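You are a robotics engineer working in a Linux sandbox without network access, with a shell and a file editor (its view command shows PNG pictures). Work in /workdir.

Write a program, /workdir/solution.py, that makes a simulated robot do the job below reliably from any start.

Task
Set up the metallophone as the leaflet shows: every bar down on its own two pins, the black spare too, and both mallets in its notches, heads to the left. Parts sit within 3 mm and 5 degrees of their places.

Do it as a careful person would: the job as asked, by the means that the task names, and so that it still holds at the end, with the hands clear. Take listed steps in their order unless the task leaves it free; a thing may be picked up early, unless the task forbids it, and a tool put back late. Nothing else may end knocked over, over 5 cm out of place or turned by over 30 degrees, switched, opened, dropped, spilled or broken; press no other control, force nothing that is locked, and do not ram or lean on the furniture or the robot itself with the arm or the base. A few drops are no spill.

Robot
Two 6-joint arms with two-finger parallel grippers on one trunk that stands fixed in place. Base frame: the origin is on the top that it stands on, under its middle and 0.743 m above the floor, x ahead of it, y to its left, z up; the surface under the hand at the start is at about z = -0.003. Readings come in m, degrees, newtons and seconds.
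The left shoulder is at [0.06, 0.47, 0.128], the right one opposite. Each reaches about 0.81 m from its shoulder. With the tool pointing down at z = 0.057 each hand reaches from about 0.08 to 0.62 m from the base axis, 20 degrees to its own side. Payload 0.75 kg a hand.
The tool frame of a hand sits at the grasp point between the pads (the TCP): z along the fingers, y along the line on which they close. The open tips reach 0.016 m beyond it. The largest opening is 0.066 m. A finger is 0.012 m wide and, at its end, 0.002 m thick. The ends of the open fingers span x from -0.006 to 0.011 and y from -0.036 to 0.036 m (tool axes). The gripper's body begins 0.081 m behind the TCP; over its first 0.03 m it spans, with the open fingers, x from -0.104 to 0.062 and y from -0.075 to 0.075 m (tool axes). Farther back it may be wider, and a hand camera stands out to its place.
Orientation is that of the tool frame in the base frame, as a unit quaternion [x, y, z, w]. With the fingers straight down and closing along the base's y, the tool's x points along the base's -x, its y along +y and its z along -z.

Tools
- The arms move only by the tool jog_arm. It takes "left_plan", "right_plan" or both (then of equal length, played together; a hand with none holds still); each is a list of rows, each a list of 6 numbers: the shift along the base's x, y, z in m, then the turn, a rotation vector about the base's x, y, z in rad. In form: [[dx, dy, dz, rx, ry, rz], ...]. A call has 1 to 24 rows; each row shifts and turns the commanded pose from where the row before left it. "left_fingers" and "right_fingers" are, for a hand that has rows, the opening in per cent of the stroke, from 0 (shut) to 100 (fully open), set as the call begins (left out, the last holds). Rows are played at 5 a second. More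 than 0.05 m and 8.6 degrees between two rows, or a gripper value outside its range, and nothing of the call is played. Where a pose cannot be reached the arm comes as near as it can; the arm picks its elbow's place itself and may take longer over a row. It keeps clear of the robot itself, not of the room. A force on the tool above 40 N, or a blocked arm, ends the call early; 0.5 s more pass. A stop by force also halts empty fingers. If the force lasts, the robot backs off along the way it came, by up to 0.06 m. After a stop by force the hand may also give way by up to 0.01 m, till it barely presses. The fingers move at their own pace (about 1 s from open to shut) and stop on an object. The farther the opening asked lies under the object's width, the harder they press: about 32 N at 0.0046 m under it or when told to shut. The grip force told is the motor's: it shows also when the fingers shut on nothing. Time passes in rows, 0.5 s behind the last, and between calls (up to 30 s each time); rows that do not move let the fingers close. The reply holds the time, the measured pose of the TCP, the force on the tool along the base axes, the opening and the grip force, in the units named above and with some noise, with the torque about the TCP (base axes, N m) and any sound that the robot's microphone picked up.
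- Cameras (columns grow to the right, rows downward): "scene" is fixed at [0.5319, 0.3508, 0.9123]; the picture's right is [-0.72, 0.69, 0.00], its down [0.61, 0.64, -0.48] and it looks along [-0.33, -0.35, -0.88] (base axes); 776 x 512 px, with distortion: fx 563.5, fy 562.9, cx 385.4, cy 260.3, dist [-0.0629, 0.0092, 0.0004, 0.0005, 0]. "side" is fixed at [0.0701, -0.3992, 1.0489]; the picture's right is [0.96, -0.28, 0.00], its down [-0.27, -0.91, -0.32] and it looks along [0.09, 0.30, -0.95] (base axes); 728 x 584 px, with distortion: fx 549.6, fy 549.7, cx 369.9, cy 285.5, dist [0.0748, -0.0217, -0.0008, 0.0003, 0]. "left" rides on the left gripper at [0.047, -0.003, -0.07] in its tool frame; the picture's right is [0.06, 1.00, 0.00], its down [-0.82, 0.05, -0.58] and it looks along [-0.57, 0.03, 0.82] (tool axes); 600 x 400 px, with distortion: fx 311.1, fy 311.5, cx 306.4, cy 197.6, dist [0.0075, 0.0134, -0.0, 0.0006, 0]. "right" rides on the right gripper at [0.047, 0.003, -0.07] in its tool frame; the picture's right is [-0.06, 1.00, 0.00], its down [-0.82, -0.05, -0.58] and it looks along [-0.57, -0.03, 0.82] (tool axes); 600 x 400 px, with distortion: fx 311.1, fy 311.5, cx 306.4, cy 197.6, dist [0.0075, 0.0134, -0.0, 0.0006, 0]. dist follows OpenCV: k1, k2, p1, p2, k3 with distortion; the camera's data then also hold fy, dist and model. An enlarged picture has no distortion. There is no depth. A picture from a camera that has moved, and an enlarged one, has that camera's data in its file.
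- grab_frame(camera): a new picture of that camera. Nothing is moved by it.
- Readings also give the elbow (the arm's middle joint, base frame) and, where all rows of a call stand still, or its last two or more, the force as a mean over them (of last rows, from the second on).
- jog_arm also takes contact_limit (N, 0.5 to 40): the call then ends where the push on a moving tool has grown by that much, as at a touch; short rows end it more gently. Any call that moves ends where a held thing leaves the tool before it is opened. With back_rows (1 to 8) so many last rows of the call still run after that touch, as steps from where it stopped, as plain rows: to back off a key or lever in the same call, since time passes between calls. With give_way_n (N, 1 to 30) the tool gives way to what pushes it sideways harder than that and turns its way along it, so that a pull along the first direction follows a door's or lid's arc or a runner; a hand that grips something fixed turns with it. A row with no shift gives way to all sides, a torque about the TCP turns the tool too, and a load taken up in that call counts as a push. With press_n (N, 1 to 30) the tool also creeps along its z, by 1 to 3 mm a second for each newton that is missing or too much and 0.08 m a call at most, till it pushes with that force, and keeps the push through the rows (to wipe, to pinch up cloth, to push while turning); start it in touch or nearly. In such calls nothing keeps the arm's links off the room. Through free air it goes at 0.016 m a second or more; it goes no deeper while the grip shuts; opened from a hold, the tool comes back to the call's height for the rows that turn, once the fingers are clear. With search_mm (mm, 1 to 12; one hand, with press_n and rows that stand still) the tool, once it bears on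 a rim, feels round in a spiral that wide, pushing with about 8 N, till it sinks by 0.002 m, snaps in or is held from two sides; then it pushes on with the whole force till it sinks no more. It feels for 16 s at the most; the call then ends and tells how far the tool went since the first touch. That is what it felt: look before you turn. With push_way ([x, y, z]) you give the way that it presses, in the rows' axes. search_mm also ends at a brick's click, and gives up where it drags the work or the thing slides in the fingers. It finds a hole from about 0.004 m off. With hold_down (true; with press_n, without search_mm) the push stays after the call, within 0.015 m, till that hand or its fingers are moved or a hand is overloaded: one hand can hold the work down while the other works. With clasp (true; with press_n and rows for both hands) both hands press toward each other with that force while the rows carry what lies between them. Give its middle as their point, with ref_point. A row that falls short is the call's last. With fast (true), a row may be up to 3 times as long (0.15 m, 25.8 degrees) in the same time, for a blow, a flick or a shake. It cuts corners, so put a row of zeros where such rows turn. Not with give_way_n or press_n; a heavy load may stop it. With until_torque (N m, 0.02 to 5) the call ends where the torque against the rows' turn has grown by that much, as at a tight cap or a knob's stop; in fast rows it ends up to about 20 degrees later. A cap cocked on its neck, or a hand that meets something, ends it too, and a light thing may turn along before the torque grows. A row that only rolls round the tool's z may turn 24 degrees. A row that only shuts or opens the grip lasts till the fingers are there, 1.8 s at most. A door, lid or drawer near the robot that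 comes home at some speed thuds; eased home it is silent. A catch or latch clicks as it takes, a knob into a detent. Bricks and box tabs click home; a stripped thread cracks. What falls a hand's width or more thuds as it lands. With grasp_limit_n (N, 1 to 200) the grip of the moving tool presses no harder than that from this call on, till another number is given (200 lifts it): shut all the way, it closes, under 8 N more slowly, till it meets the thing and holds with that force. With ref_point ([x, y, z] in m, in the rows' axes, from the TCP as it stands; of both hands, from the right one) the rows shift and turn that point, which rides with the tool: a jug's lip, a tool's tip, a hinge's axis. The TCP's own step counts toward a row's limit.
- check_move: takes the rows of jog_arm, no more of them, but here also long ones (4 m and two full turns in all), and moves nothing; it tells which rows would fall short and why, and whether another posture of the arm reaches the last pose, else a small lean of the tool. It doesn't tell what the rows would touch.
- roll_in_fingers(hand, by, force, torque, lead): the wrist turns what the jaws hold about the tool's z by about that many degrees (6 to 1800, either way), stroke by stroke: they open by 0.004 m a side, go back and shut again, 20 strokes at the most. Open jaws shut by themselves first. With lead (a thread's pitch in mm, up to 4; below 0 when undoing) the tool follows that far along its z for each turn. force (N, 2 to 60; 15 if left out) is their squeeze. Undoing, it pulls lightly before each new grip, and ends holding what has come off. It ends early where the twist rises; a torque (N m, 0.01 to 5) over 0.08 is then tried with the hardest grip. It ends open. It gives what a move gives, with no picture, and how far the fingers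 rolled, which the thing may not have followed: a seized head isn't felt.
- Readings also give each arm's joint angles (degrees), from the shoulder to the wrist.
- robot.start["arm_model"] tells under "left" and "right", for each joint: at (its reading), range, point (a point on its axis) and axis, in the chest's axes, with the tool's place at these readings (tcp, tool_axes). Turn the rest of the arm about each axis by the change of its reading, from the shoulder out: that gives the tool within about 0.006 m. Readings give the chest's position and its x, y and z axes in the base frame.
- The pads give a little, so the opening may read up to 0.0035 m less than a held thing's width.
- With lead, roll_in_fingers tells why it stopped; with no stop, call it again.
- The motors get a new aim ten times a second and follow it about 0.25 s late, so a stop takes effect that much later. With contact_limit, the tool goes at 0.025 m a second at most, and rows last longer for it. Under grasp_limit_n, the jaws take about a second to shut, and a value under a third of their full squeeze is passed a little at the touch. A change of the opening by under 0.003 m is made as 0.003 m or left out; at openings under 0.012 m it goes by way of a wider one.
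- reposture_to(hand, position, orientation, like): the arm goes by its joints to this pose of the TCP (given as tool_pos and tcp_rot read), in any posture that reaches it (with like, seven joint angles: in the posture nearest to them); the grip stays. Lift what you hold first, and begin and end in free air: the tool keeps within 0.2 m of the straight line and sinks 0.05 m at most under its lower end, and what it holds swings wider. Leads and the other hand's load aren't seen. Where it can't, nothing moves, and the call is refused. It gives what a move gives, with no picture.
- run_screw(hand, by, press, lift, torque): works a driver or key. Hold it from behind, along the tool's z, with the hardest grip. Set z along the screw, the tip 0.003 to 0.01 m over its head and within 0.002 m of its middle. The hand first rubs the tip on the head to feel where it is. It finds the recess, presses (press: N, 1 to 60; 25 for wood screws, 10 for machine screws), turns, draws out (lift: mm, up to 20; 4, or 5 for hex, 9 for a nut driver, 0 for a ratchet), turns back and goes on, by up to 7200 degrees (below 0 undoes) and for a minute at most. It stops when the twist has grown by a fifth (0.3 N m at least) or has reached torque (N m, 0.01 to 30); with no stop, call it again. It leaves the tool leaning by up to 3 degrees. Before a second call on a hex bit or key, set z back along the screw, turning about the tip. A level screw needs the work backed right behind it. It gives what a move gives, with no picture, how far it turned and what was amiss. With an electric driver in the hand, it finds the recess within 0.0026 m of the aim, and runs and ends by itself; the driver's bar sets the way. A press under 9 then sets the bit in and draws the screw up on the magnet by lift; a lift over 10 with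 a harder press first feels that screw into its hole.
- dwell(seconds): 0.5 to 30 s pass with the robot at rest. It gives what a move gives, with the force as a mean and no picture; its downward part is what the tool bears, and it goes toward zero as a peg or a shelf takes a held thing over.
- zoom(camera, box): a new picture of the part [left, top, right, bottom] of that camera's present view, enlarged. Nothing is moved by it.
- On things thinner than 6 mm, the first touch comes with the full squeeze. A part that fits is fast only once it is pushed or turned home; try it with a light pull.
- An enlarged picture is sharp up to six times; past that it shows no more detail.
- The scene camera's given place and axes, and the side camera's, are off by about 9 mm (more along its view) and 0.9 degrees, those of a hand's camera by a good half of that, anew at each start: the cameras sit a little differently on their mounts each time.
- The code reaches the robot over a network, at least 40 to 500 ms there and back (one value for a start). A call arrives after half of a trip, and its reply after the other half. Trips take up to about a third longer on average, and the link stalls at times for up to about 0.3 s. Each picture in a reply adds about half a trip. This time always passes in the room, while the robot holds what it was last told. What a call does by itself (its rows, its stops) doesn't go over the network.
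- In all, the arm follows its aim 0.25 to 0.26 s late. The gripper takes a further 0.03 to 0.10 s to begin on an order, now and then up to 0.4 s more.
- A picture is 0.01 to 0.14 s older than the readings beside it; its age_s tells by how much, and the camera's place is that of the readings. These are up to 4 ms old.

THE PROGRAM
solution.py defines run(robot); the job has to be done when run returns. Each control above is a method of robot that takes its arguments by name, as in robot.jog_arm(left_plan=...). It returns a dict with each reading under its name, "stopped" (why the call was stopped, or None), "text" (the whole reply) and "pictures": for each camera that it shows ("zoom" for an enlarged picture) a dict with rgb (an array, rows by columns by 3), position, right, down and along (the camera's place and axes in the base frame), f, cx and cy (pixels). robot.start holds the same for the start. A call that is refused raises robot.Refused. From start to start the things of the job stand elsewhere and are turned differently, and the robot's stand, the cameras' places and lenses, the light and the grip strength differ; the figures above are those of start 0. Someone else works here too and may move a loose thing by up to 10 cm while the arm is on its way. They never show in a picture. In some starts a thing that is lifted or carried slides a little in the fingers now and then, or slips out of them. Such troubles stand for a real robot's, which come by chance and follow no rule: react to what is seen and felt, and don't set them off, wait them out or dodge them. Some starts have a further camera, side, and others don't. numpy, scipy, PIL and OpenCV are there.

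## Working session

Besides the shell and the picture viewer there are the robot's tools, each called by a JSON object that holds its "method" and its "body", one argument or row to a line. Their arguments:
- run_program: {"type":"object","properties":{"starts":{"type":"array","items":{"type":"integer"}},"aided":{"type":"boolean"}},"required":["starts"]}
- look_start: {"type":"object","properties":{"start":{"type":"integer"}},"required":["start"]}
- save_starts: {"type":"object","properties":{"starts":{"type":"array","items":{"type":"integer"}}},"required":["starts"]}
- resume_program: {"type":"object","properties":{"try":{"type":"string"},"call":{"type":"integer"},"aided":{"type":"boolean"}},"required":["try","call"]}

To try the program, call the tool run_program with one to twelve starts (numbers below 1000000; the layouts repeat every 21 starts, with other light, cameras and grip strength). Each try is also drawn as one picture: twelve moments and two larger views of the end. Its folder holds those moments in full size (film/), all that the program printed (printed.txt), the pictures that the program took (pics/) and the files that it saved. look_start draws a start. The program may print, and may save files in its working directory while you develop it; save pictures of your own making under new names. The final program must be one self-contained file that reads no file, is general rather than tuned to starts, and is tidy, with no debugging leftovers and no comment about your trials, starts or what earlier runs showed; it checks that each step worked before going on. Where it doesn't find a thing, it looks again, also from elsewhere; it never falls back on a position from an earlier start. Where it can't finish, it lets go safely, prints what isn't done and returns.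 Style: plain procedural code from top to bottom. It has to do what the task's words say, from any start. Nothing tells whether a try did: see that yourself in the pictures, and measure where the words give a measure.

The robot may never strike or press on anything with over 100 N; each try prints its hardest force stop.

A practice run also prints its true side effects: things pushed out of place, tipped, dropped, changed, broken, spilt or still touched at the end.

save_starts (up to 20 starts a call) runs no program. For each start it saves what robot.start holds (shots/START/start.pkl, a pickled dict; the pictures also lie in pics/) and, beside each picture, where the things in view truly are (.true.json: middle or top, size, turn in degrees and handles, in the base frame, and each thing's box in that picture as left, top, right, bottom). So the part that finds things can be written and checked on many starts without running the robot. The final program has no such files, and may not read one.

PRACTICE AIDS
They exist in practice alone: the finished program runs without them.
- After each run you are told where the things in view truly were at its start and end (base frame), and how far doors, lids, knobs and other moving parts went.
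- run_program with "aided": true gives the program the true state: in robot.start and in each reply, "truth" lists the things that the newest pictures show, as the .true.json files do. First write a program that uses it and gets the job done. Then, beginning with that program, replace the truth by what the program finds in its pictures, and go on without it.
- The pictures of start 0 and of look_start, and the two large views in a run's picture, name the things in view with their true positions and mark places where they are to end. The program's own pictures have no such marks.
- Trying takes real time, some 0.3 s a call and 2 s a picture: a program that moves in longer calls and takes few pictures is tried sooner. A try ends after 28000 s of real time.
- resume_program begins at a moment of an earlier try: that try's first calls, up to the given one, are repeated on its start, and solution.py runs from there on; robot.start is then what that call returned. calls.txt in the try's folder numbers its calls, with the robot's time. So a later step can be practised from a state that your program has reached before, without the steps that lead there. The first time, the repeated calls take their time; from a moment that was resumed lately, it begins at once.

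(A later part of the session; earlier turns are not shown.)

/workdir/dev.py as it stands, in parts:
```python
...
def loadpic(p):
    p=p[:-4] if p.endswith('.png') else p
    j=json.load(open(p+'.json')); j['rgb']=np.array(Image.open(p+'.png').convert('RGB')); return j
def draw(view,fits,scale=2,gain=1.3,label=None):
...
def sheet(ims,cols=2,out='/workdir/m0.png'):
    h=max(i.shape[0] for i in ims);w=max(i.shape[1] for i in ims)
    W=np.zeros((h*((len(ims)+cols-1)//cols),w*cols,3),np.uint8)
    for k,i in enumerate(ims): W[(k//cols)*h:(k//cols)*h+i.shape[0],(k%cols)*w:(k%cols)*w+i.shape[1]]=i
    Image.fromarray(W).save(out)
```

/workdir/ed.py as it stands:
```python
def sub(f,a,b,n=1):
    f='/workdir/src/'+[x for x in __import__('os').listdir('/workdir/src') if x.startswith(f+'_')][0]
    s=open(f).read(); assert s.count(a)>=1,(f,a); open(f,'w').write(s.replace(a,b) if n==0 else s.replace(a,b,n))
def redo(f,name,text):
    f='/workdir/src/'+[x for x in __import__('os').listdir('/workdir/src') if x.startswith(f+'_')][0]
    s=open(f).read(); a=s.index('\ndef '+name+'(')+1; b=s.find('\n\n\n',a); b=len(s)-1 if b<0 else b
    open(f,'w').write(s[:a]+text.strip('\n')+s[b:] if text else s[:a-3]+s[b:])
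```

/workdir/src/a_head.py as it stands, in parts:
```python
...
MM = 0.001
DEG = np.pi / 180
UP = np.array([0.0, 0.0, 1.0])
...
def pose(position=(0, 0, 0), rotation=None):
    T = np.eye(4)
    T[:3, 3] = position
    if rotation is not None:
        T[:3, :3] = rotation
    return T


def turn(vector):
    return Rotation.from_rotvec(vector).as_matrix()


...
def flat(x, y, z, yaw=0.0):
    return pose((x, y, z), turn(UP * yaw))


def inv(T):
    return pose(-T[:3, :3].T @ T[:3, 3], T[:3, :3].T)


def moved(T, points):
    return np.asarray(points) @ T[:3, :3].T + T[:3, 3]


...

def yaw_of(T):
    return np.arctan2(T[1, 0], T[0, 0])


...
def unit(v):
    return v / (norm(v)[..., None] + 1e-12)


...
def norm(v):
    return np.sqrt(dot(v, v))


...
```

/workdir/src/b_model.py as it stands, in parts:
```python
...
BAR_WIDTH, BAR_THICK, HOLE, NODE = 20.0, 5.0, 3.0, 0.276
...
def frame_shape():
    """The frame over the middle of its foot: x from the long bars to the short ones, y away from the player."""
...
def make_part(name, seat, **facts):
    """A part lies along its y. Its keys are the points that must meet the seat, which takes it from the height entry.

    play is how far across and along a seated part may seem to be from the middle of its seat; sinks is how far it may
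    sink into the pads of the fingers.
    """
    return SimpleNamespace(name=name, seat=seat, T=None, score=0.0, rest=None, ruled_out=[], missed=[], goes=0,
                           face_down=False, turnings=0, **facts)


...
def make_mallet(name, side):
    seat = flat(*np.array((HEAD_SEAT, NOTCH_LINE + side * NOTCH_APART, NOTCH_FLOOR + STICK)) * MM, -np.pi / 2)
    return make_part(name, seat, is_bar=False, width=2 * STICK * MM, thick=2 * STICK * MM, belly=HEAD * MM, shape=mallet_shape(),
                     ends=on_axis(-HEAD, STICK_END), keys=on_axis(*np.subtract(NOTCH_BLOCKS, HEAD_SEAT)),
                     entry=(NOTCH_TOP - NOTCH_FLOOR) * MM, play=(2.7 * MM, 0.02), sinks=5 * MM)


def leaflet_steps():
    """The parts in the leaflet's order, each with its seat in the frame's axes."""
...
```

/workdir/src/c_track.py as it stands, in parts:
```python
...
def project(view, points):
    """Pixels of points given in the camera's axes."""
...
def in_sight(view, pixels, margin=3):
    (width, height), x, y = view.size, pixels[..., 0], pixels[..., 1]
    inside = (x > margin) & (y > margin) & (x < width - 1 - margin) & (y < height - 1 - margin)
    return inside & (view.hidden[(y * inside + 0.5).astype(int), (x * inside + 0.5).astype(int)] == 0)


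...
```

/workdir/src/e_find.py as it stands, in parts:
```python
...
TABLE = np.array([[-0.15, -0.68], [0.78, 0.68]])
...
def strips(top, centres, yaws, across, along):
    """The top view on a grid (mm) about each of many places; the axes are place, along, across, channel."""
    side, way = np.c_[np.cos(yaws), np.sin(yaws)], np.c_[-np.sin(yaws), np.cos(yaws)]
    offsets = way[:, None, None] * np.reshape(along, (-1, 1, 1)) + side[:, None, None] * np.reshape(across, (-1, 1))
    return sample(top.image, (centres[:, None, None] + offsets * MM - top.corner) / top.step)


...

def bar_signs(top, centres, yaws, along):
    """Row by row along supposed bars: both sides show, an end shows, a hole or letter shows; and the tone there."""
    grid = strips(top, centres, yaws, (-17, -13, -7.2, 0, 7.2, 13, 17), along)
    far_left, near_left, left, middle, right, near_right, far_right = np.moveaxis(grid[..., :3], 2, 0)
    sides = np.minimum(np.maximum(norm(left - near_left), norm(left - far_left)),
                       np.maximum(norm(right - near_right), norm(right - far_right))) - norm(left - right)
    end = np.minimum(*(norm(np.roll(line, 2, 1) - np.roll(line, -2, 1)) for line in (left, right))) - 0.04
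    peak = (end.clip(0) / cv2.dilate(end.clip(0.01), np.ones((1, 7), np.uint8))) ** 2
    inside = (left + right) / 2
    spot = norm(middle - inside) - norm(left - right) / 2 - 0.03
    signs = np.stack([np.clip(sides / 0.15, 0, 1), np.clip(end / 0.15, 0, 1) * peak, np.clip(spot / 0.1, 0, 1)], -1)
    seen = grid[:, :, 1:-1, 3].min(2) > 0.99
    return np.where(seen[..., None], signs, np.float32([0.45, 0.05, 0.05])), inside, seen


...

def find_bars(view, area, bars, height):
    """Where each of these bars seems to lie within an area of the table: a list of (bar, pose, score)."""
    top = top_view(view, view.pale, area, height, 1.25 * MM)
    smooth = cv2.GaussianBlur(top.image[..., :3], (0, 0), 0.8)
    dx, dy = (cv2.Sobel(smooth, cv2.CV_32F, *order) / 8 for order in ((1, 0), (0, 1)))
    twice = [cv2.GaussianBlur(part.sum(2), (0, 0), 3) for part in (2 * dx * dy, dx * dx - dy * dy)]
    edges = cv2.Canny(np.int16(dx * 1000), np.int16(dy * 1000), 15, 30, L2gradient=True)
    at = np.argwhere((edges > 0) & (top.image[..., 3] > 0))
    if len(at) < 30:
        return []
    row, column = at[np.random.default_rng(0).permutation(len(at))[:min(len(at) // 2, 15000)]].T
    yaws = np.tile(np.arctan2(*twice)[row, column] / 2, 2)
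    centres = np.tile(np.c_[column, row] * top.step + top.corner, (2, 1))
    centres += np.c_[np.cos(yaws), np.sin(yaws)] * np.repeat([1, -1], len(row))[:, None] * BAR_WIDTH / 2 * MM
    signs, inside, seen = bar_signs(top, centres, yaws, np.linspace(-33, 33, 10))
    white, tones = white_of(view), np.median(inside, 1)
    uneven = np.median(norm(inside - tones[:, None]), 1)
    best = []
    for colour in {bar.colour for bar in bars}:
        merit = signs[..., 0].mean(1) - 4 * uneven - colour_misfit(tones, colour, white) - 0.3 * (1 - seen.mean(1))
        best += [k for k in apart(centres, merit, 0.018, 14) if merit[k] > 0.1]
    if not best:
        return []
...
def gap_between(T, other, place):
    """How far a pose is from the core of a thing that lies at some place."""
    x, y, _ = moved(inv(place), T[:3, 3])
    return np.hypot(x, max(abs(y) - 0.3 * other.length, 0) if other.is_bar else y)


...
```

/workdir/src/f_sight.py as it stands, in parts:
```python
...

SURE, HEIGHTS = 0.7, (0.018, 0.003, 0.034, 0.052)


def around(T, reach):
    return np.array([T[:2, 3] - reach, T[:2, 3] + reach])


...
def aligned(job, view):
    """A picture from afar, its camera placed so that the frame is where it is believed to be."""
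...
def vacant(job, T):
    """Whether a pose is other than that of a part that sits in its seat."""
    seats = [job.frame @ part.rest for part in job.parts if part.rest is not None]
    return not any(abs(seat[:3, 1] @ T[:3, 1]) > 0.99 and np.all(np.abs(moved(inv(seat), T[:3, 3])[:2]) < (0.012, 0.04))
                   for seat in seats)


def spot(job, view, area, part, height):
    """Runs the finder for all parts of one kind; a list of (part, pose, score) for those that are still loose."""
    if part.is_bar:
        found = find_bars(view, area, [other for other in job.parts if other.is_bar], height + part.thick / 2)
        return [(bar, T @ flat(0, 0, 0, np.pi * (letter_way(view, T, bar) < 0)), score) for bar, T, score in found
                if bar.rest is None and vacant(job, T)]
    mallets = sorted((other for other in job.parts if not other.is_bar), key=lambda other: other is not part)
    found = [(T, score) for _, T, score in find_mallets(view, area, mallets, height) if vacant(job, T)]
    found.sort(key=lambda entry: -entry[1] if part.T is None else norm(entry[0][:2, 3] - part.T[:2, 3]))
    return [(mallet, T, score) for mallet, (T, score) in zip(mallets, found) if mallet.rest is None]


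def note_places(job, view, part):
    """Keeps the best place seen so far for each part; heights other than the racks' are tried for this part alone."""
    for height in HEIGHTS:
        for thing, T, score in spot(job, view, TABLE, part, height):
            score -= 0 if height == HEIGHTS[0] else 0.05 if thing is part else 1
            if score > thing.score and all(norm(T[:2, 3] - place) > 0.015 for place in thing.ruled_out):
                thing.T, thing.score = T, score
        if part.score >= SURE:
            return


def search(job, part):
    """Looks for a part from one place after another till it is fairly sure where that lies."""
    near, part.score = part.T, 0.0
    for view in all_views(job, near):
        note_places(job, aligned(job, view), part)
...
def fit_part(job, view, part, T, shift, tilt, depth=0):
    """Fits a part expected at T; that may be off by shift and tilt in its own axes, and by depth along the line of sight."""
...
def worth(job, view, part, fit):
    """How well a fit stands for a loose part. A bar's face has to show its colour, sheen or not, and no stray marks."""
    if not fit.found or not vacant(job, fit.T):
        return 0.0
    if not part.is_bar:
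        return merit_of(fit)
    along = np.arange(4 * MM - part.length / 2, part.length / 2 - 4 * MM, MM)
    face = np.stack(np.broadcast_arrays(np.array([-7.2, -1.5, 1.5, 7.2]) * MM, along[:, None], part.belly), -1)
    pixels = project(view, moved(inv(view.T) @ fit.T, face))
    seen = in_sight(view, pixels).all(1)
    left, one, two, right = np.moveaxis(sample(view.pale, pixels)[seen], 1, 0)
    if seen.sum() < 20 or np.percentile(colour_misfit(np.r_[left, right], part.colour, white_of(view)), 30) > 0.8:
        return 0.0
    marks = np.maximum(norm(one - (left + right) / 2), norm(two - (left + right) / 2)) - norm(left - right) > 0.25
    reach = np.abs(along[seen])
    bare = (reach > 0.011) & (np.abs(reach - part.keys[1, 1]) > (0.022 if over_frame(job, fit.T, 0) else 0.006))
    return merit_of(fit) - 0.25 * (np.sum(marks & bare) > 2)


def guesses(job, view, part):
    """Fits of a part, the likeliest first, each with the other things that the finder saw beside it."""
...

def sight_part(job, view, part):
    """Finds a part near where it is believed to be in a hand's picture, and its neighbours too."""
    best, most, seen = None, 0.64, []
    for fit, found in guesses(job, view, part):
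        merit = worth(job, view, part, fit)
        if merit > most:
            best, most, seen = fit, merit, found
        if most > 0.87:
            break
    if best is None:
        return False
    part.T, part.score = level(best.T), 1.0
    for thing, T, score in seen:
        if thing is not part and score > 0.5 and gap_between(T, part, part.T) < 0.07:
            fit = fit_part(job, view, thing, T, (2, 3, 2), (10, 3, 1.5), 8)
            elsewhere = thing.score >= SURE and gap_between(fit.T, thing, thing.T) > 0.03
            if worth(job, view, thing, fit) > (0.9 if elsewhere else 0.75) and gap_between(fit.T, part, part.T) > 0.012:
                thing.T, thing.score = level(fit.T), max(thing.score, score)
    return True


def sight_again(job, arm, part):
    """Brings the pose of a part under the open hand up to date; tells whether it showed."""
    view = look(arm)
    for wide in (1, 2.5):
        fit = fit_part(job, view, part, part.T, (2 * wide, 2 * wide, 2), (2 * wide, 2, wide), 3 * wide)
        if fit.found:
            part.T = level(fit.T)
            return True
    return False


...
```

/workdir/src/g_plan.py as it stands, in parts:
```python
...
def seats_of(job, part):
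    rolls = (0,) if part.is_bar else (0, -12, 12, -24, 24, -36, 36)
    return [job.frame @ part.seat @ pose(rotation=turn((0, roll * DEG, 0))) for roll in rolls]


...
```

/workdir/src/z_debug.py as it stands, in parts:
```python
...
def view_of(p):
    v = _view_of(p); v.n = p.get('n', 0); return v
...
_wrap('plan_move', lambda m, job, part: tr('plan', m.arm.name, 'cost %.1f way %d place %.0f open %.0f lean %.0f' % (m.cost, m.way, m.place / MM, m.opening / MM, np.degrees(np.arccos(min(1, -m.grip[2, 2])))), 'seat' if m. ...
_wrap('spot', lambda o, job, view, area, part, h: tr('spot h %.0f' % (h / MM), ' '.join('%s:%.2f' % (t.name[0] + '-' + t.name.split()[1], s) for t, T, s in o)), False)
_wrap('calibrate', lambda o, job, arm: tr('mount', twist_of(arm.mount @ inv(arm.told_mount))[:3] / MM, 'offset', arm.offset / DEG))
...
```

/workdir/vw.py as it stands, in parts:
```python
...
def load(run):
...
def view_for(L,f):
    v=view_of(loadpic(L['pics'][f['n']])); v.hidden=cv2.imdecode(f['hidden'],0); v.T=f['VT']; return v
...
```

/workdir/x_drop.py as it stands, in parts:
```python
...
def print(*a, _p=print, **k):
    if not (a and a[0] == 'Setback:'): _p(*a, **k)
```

```bash
cd /workdir && cp -r src old/src_v7 && cat > e7.py <<'E'
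from ed import *
sub('a','''def yaw_of(T):''','''def rolled(T, degrees):
    """A pose turned about its own y."""
    return T @ pose(rotation=turn((0, degrees * DEG, 0)))


def level(T):
    """A pose turned about its own y till its x is level."""
    across = unit(np.cross(T[:3, 1], UP))
    return pose(T[:3, 3], np.array([across, T[:3, 1], np.cross(across, T[:3, 1])]).T)


def yaw_of(T):''')
redo('f','level','''def lie_of(part, T):
    """How a part that was fitted at T is taken to lie: a slight roll is taken for none."""
    return T if part.is_bar and abs(T[2, 0]) > 0.12 else level(T)''')
# finder with a width
redo('e','bar_signs','''def bar_signs(top, centres, yaws, along, width):
    """Row by row along supposed bars: both sides show, an end shows, a hole or letter shows; and the tone there."""
    offsets = width / 2 + np.array([-2.8, 3, 7])
    grid = strips(top, centres, yaws, np.r_[-offsets[::-1], 0, offsets], along)
    far_left, near_left, left, middle, right, near_right, far_right = np.moveaxis(grid[..., :3], 2, 0)
    sides = np.minimum(np.maximum(norm(left - near_left), norm(left - far_left)),
                       np.maximum(norm(right - near_right), norm(right - far_right))) - norm(left - right)
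    end = np.minimum(*(norm(np.roll(line, 2, 1) - np.roll(line, -2, 1)) for line in (left, right))) - 0.04
    peak = (end.clip(0) / cv2.dilate(end.clip(0.01), np.ones((1, 7), np.uint8))) ** 2
    inside = (left + right) / 2
    spot = norm(middle - inside) - norm(left - right) / 2 - 0.03
    signs = np.stack([np.clip(sides / 0.15, 0, 1), np.clip(end / 0.15, 0, 1) * peak, np.clip(spot / 0.1, 0, 1)], -1)
    seen = grid[:, :, 1:-1, 3].min(2) > 0.99
    return np.where(seen[..., None], signs, np.float32([0.45, 0.05, 0.05])), inside, seen''')
sub('e','''def find_bars(view, area, bars, height):
    """Where each of these bars seems to lie within an area of the table: a list of (bar, pose, score)."""''','''def find_bars(view, area, bars, height, width=BAR_WIDTH):
    """Where each of these bars seems to lie within an area of the table: a list of (bar, pose, score).

    A bar that stands on edge is found with a smaller width (mm).
    """''')
sub('e',"* BAR_WIDTH / 2 * MM\n","* width / 2 * MM\n")
sub('e',"np.linspace(-33, 33, 10))","np.linspace(-33, 33, 10), width)")
sub('e',"bar_signs(top, centres, yaws, along)\n","bar_signs(top, centres, yaws, along, width)\n")
sub('f',"def spot(job, view, area, part, height):","def spot(job, view, area, part, height, width=BAR_WIDTH):")
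sub('f',"height + part.thick / 2)","height + part.thick / 2, width)")
sub('g',"job.frame @ part.seat @ pose(rotation=turn((0, roll * DEG, 0))) for","rolled(job.frame @ part.seat, roll) for")
sub('z',"lambda o, job, view, area, part, h: tr","lambda o, job, view, area, part, h, *a: tr")
E
python3 e7.py; cat > t60.py <<'E'
from vw import *
CASES=[('029:24',141,165,'long orange bar'),('026:28',32,62,'spare black bar'),('026:28',298,323,'long green bar'),('026:40',115,140,'long orange bar'),('026:40',472,476,'short red bar'),('026:34',474,503,'short yellow bar'),('029:35',171,193,'long orange bar'),('026:28',649,679,'short teal bar'),('026:40',394,420,'long purple bar')]
def setup(run,a,b,name):
    L=load(run); st=pickle.loads(L['states'][max(k for k in L['states'] if k<=a)])
    job=SimpleNamespace(parts=leaflet_steps(),frame_shape=frame_shape(),**st['job'])
    for p,f in zip(job.parts,st['parts']): vars(p).update(f)
    part=[p for p in job.parts if p.name==name][0]
    t=[t for c,T in L['truth'] if a<c<=b for t in T if t['name']==name][-1]; fr=[t for c,T in L['truth'] if c<=b for t in T if t['name']=='metallophone frame'][-1]
    true=job.frame@inv(flat(*fr['centre'][:2],fr['foot_top_z'][0],fr['yaw']*DEG))@flat(*t['centre'],t['yaw']*DEG)
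    views=[]
    for n in sorted(L['pics']):
        if a<n<=b:
            v=view_of(loadpic(L['pics'][n])); v.n=n; v.cam=L['pics'][n].split('_')[-1][:-4]
            if v.cam in ('left','right'):
                fs=[f for f in L['fits'] if f['n']==n]
                if not fs: continue
                v=view_for(L,fs[0]); v.n=n; v.cam='hand'
            v=aligned(job,v)
            if in_sight(v,project(v,moved(inv(v.T),true[:3,3]))[None])[0]: views.append(v)
    return L,job,part,true,views
if __name__=='__main__':
  for c in CASES[int(sys.argv[1])::2]:
    L,job,part,true,views=setup(*c); print(c,'z %.0f'%(true[2,3]*1e3))
    for v in views[:5]:
        out=[]
        for w in (20,13,7):
            r=[(s,norm(T[:2,3]-true[:2,3])<0.03) for h in (0.012,0.03,0.052) for th,T,s in spot(job,v,TABLE,part,h,w) if th is part]
            out.append('w%d %.2f/%.2f'%(w,max([s for s,ok in r if ok]+[0]),max([s for s,ok in r if not ok]+[0])))
        print('  ',v.n,v.cam,*out)
E
(python3 t60.py 0 > o1.txt 2>&1 & python3 t60.py 1 > o2.txt 2>&1; wait); cat o1.txt o2.txt
```

```text
('029:24', 141, 165, 'long orange bar') z 23
   144 hand w20 0.00/0.00 w13 0.00/0.00 w7 0.00/0.46
   147 side w20 0.00/0.38 w13 0.00/0.50 w7 0.54/0.56
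   148 scene w20 0.00/0.48 w13 0.69/0.00 w7 0.61/0.00
   150 hand w20 0.00/0.43 w13 0.00/0.47 w7 0.00/0.38
   152 hand w20 0.00/0.00 w13 0.47/0.00 w7 0.47/0.00
('026:28', 298, 323, 'long green bar') z 54
   301 hand w20 0.50/0.42 w13 0.49/0.37 w7 0.41/0.41
   303 side w20 0.00/0.00 w13 0.47/0.00 w7 0.62/0.00
   304 scene w20 0.46/0.47 w13 0.51/0.48 w7 0.55/0.45
   306 hand w20 0.00/0.00 w13 0.00/0.00 w7 0.50/0.00
   310 hand w20 0.00/0.00 w13 0.00/0.00 w7 0.52/0.37
('026:40', 472, 476, 'short red bar') z 22
   474 hand w20 0.00/0.60 w13 0.00/0.56 w7 0.00/0.51
('029:35', 171, 193, 'long orange bar') z 37
   173 hand w20 0.45/0.56 w13 0.44/0.41 w7 0.41/0.47
   175 side w20 0.63/0.00 w13 0.60/0.00 w7 0.00/0.50
   176 scene w20 0.00/0.40 w13 0.00/0.37 w7 0.00/0.45
   178 hand w20 0.52/0.00 w13 0.52/0.00 w7 0.00/0.46
   180 hand w20 0.55/0.00 w13 0.52/0.41 w7 0.44/0.00
('026:40', 394, 420, 'long purple bar') z 53
   397 hand w20 0.00/0.50 w13 0.00/0.00 w7 0.00/0.00
   399 hand w20 0.00/0.54 w13 0.00/0.40 w7 0.00/0.44
   401 side w20 0.92/0.00 w13 0.81/0.00 w7 0.40/0.00
   403 hand w20 0.00/0.46 w13 0.00/0.00 w7 0.40/0.33
   405 side w20 0.92/0.00 w13 0.79/0.00 w7 0.00/0.00
('026:28', 32, 62, 'spare black bar') z 10
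   36 hand w20 0.00/0.00 w13 0.51/0.36 w7 0.52/0.45
   38 side w20 0.00/0.00 w13 0.00/0.52 w7 0.65/0.00
   39 scene w20 0.00/0.63 w13 0.63/0.61 w7 0.00/0.60
   41 hand w20 0.00/0.00 w13 0.72/0.00 w7 0.63/0.00
   44 hand w20 0.00/0.00 w13 0.47/0.00 w7 0.66/0.00
('026:40', 115, 140, 'long orange bar') z 54
   120 side w20 0.00/0.36 w13 0.00/0.46 w7 0.00/0.44
   121 scene w20 0.00/0.40 w13 0.00/0.43 w7 0.53/0.48
   126 hand w20 0.00/0.39 w13 0.49/0.47 w7 0.00/0.50
('026:34', 474, 503, 'short yellow bar') z 54
   476 hand w20 0.00/0.00 w13 0.63/0.00 w7 0.54/0.60
   479 side w20 0.97/0.00 w13 0.90/0.00 w7 0.00/0.51
   482 hand w20 0.00/0.00 w13 0.81/0.00 w7 0.53/0.00
   485 side w20 0.98/0.00 w13 0.94/0.00 w7 0.55/0.51
   486 scene w20 0.00/0.00 w13 0.50/0.50 w7 0.57/0.52
('026:28', 649, 679, 'short teal bar') z 34
   655 side w20 0.00/0.00 w13 0.00/0.00 w7 0.00/0.00
   656 scene w20 0.00/0.36 w13 0.00/0.00 w7 0.00/0.41
   667 hand w20 0.00/0.00 w13 0.00/0.00 w7 0.00/0.00
```

```bash
cd /workdir && cat > e8.py <<'E'
from ed import *
sub('b',"face_down=False, turnings=0, **facts)","strayed_from=None, face_down=False, turnings=0, **facts)")
sub('b',"is_bar=False, width","is_bar=False, colour='ball', width")
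redo('f','vacant','''def vacant(job, part, T):
    """Whether a pose is other than that of a like part that sits in its seat."""
    seats = [job.frame @ other.rest for other in job.parts if other.rest is not None and other.colour == part.colour]
    return not any(abs(seat[:3, 1] @ T[:3, 1]) > 0.99 and np.all(np.abs(moved(inv(seat), T[:3, 3])[:2]) < (0.012, 0.04))
                   for seat in seats)''')
sub('f',"bar.rest is None and vacant(job, T)","bar.rest is None and vacant(job, bar, T)")
sub('f',"height) if vacant(job, T)]","height) if vacant(job, part, T)]")
sub('f',"vacant(job, fit.T)","vacant(job, part, fit.T)")
redo('f','note_places','''def note_places(job, view, part):
    """Keeps the best place seen so far for each part.

    Heights other than the racks' are tried for this part alone, and a bar that has strayed may stand on edge.
    """
    sweeps = [(TABLE, height, BAR_WIDTH) for height in HEIGHTS]
    if part.is_bar and part.strayed_from is not None:
        sweeps += [(around(part.strayed_from, 0.25), height, width) for height, width in ON_EDGE]
    for area, height, width in sweeps:
        for thing, T, score in spot(job, view, area, part, height, width):
            score += 0 if height == HEIGHTS[0] else -1 if thing is not part else -0.05 if width == BAR_WIDTH else 0.07
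            if score > thing.score and all(norm(T[:2, 3] - place) > 0.015 for place in thing.ruled_out):
                thing.T, thing.score = T, score
        if part.score >= SURE:
            return''')
sub('f',"SURE, HEIGHTS = 0.7, (0.018, 0.003, 0.034, 0.052)\n","SURE, HEIGHTS = 0.7, (0.018, 0.003, 0.034, 0.052)\nON_EDGE = list(product((0.011, 0.026, 0.053), (13, 7)))\n")
redo('f','sight_part','''def rolled_fits(job, view, bar, best):
    """Fits of a bar that leans or stands on edge, given the best fit of it lying flat, if there is one."""
    starts, rolls = [level(best.T)] if best else [], (12, 25)
    if not best or best.support < 0.87:
        found = [(score, T) for height, width in ON_EDGE
                 for thing, T, score in spot(job, view, around(bar.T, 0.14), bar, height, width) if thing is bar]
        found.sort(key=lambda entry: 2 * gap_between(entry[1], bar, bar.T) - entry[0])
        starts, rolls = starts + [T for _, T in found[:2]], (12, 25, 45, 65, 90)
        yield from (fit_part(job, view, bar, rolled(level(bar.T), roll), (8, 8, 7), (6, 8, 8)) for roll in (-90, 90))
    for T, roll, side in product(starts, rolls, (-1, 1)):
        yield fit_part(job, view, bar, rolled(T, side * roll), (2, 4, 2), (5, 5, 1 + roll / 15), 8)


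def sight_part(job, view, part):
    """Finds a part near where it is believed to be in a hand's picture, and its neighbours too."""
    best, most, seen = None, 0.64, []
    for fit, found in guesses(job, view, part):
        merit = worth(job, view, part, fit)
        if merit > most:
            best, most, seen = fit, merit, found
        if most > 0.87:
            break
    if part.is_bar and (part.strayed_from is not None or part.missed):
        for fit in rolled_fits(job, view, part, best):
            merit = worth(job, view, part, fit) - 0.012
            if merit > max(most, 0.75) and fit.count > 40:
                best, most = fit, merit
    if best is None:
        return False
    part.T, part.score = lie_of(part, best.T), 1.0
    for thing, T, score in seen:
        if thing is not part and score > 0.5 and gap_between(T, part, part.T) < 0.07:
            fit = fit_part(job, view, thing, T, (2, 3, 2), (10, 3, 1.5), 8)
            elsewhere = thing.score >= SURE and gap_between(fit.T, thing, thing.T) > 0.03
            if worth(job, view, thing, fit) > (0.9 if elsewhere else 0.75) and gap_between(fit.T, part, part.T) > 0.012:
                thing.T, thing.score = level(fit.T), max(thing.score, score)
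    return True''')
sub('f',"            part.T = level(fit.T)\n            return True","            part.T = lie_of(part, fit.T)\n            return True")
sub('e',"x, y, _ = moved(inv(place), T[:3, 3])","x, y, _ = moved(inv(level(place)), T[:3, 3])")
E
python3 e8.py; cat > t61.py <<'E'
from t60 import *
import vw
ims=[]
for c in CASES[int(sys.argv[1])::2]:
    L,job,part,true,views=setup(*c)
    for v in [v for v in views if v.cam=='hand'][:2]:
        part.T=flat(*true[:2,3]+0.006,0.026 if true[2,3]<0.04 else 0.053,yaw_of(true)+0.03); part.strayed_from=part.T; t0=time.time()
        ok=sight_part(job,v,part); d=(part.T-true)[:3,3]*1000
        txt='%s %d %s d %.0f %.0f %.0f roll %.0f %.0fs'%(c[0],v.n,ok,*d,np.degrees(np.arctan2(-part.T[2,0],part.T[2,2])),time.time()-t0); print(txt,'cam z %.0f'%(v.T[2,3]*1e3))
        f=fit_part(job,v,part,part.T,(.01,.01,.01),(.01,.01,.01)); ims.append(draw(v,[f],0.6,1.2,txt+' %.2f'%f.support))
pickle.dump(ims,open('ims%s.pkl'%sys.argv[1],'wb'))
E
(python3 t61.py 0 > o1.txt 2>&1 & python3 t61.py 1 > o2.txt 2>&1; wait); cat o1.txt o2.txt; python3 -c "
from dev import *
sheet((pickle.load(open('ims0.pkl','rb'))+pickle.load(open('ims1.pkl','rb')))[:16],4)"
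```

```text
029:24 144 True d -50 110 23 roll -0 15s cam z 180
029:24 150 True d -88 203 12 roll -0 5s cam z 338
026:28 301 True d -0 -1 -2 roll 89 15s cam z 161
026:28 306 True d 9 2 -29 roll -95 13s cam z 327
026:40 474 True d -9 -1 7 roll 12 2s cam z 157
029:35 173 True d 0 1 -1 roll 33 19s cam z 170
029:35 178 True d -2 -6 -1 roll -12 16s cam z 329
026:40 397 True d -0 1 -2 roll 11 1s cam z 165
026:40 399 True d 3 -0 -4 roll 8 1s cam z 153
026:28 36 True d 0 2 -3 roll -91 14s cam z 172
026:28 41 True d 0 1 -3 roll 89 14s cam z 326
026:40 126 True d -0 -0 -2 roll 89 13s cam z 318
026:34 476 True d -1 -0 -2 roll 53 16s cam z 171
026:34 482 True d -1 0 -2 roll -53 19s cam z 172
026:28 667 False d 6 6 -8 roll -0 5s cam z 330
```

View /workdir/m0.png

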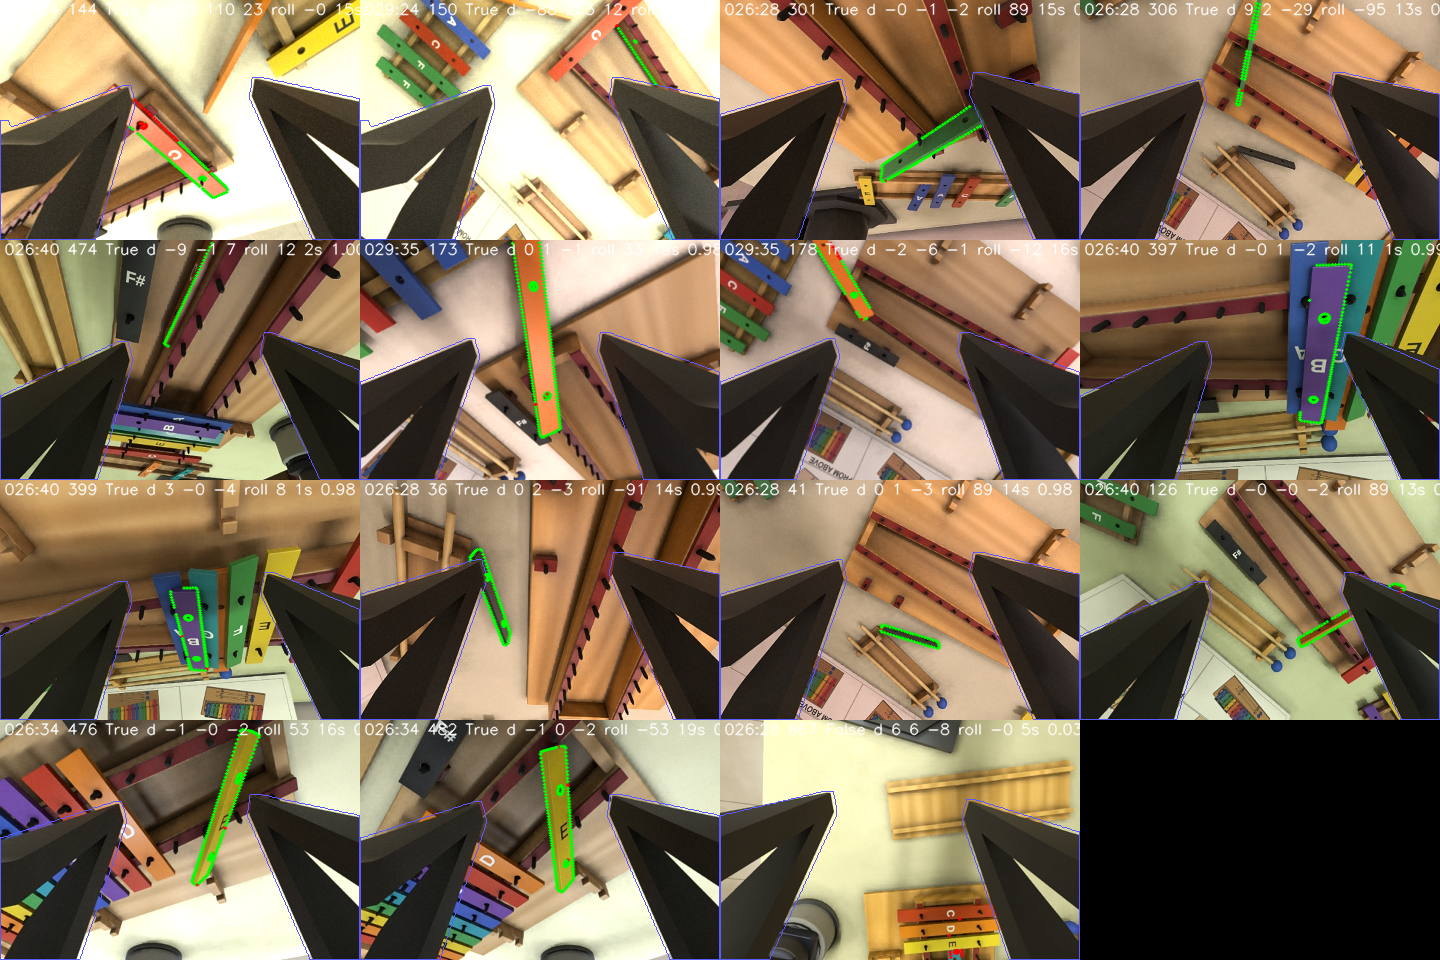

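```bash
cd /workdir; ls; wc -l src/*.py; cat src/a_head.py
```

```text
ba.py
build.py
camfix18.npy
dev.py
dr.py
ds.py
e1.py
e2.py
e3.py
e4.py
e5.py
e6.py
e7.py
e8.py
ed.py
err12.pkl
exp1.py
exp2.py
explib.py
ims0.pkl
ims1.pkl
letters.pkl
m0.png
m1.png
mont.py
o1.txt
o2.txt
old
pics
roll_22.pkl
roll_35.pkl
runs
shots
sm.sh
solution.py
src
start0
t1.py
t10.py
t11.py
t12.py
t13.py
t14.py
t15.py
t16.py
t17.py
t18.py
t19.py
t2.py
t20.py
t21.py
t22.py
t23.py
t24.py
t25.py
t3.py
t30.py
t31.py
t32.py
t33.py
t34.py
t35.py
t36.py
t37.py
t38.py
t4.py
t40.py
t41.py
t42.py
t43.py
t44.py
t45.py
t46.py
t47.py
t48.py
t49.py
t5.py
t50.py
t51.py
t52.py
t53.py
t54.py
t55.py
t56.py
t57.py
t58.py
t59.py
t6.py
t60.py
t61.py
t7.py
t8.py
t9.py
tab.py
tr.sh
tri.py
truecams.pkl
tt.py
vw.py
x_drop.py
x_flip.py
  101 src/a_head.py
  131 src/b_model.py
  266 src/c_track.py
  264 src/d_arm.py
  226 src/e_find.py
  346 src/f_sight.py
  190 src/g_plan.py
  380 src/h_job.py
  103 src/z_debug.py
 2007 total
"""Sets up the metallophone: the spare bar, the bars from long to short, then the two mallets."""
from itertools import cycle, product
from types import SimpleNamespace

import cv2
import numpy as np
from scipy.optimize import linear_sum_assignment
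from scipy.spatial.transform import Rotation

MM = 0.001
DEG = np.pi / 180
UP = np.array([0.0, 0.0, 1.0])


# ---------------------------------------------------------------- poses

def pose(position=(0, 0, 0), rotation=None):
    T = np.eye(4)
    T[:3, 3] = position
    if rotation is not None:
        T[:3, :3] = rotation
    return T


def turn(vector):
    return Rotation.from_rotvec(vector).as_matrix()


def turn_of(R):
    return Rotation.from_matrix(R[:3, :3]).as_rotvec()


def flat(x, y, z, yaw=0.0):
    return pose((x, y, z), turn(UP * yaw))


def inv(T):
    return pose(-T[:3, :3].T @ T[:3, 3], T[:3, :3].T)


def moved(T, points):
    return np.asarray(points) @ T[:3, :3].T + T[:3, 3]


def shifted(T, shift):
    return pose(T[:3, 3] + shift, T[:3, :3])


def rolled(T, degrees):
    """A pose turned about its own y."""
    return T @ pose(rotation=turn((0, degrees * DEG, 0)))


def level(T):
    """A pose turned about its own y till its x is level."""
    across = unit(np.cross(T[:3, 1], UP))
    return pose(T[:3, 3], np.array([across, T[:3, 1], np.cross(across, T[:3, 1])]).T)


def yaw_of(T):
    return np.arctan2(T[1, 0], T[0, 0])


def wrap(angle):
    return (angle + np.pi) % (2 * np.pi) - np.pi


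def unit(v):
    return v / (norm(v)[..., None] + 1e-12)


def dot(a, b):
    return np.einsum('...i,...i->...', a, b)


def norm(v):
    return np.sqrt(dot(v, v))


def twist(d):
    """The pose change for six numbers: a shift and a rotation vector."""
    return pose(d[:3], turn(d[3:]))


def twist_of(T):
    return np.r_[T[:3, 3], turn_of(T)]


def carry(T):
    """The matrix that takes a twist given in the axes of T to the axes that T is given in."""
    A = np.zeros((6, 6))
    A[:3, :3] = A[3:, 3:] = T[:3, :3]
    A[:3, 3:] = np.cross(T[:3, 3], T[:3, :3].T).T
    return A


def doubt(shift, tilt, about=None):
    """Covariance of a pose: shifts in mm and turns in degrees, along and about the axes of a pose."""
    sigma = np.r_[np.ones(3) * shift * MM, np.ones(3) * tilt * DEG]
    A = np.eye(6) if about is None else carry(about)
    return A @ np.diag(sigma ** 2) @ A.T
```

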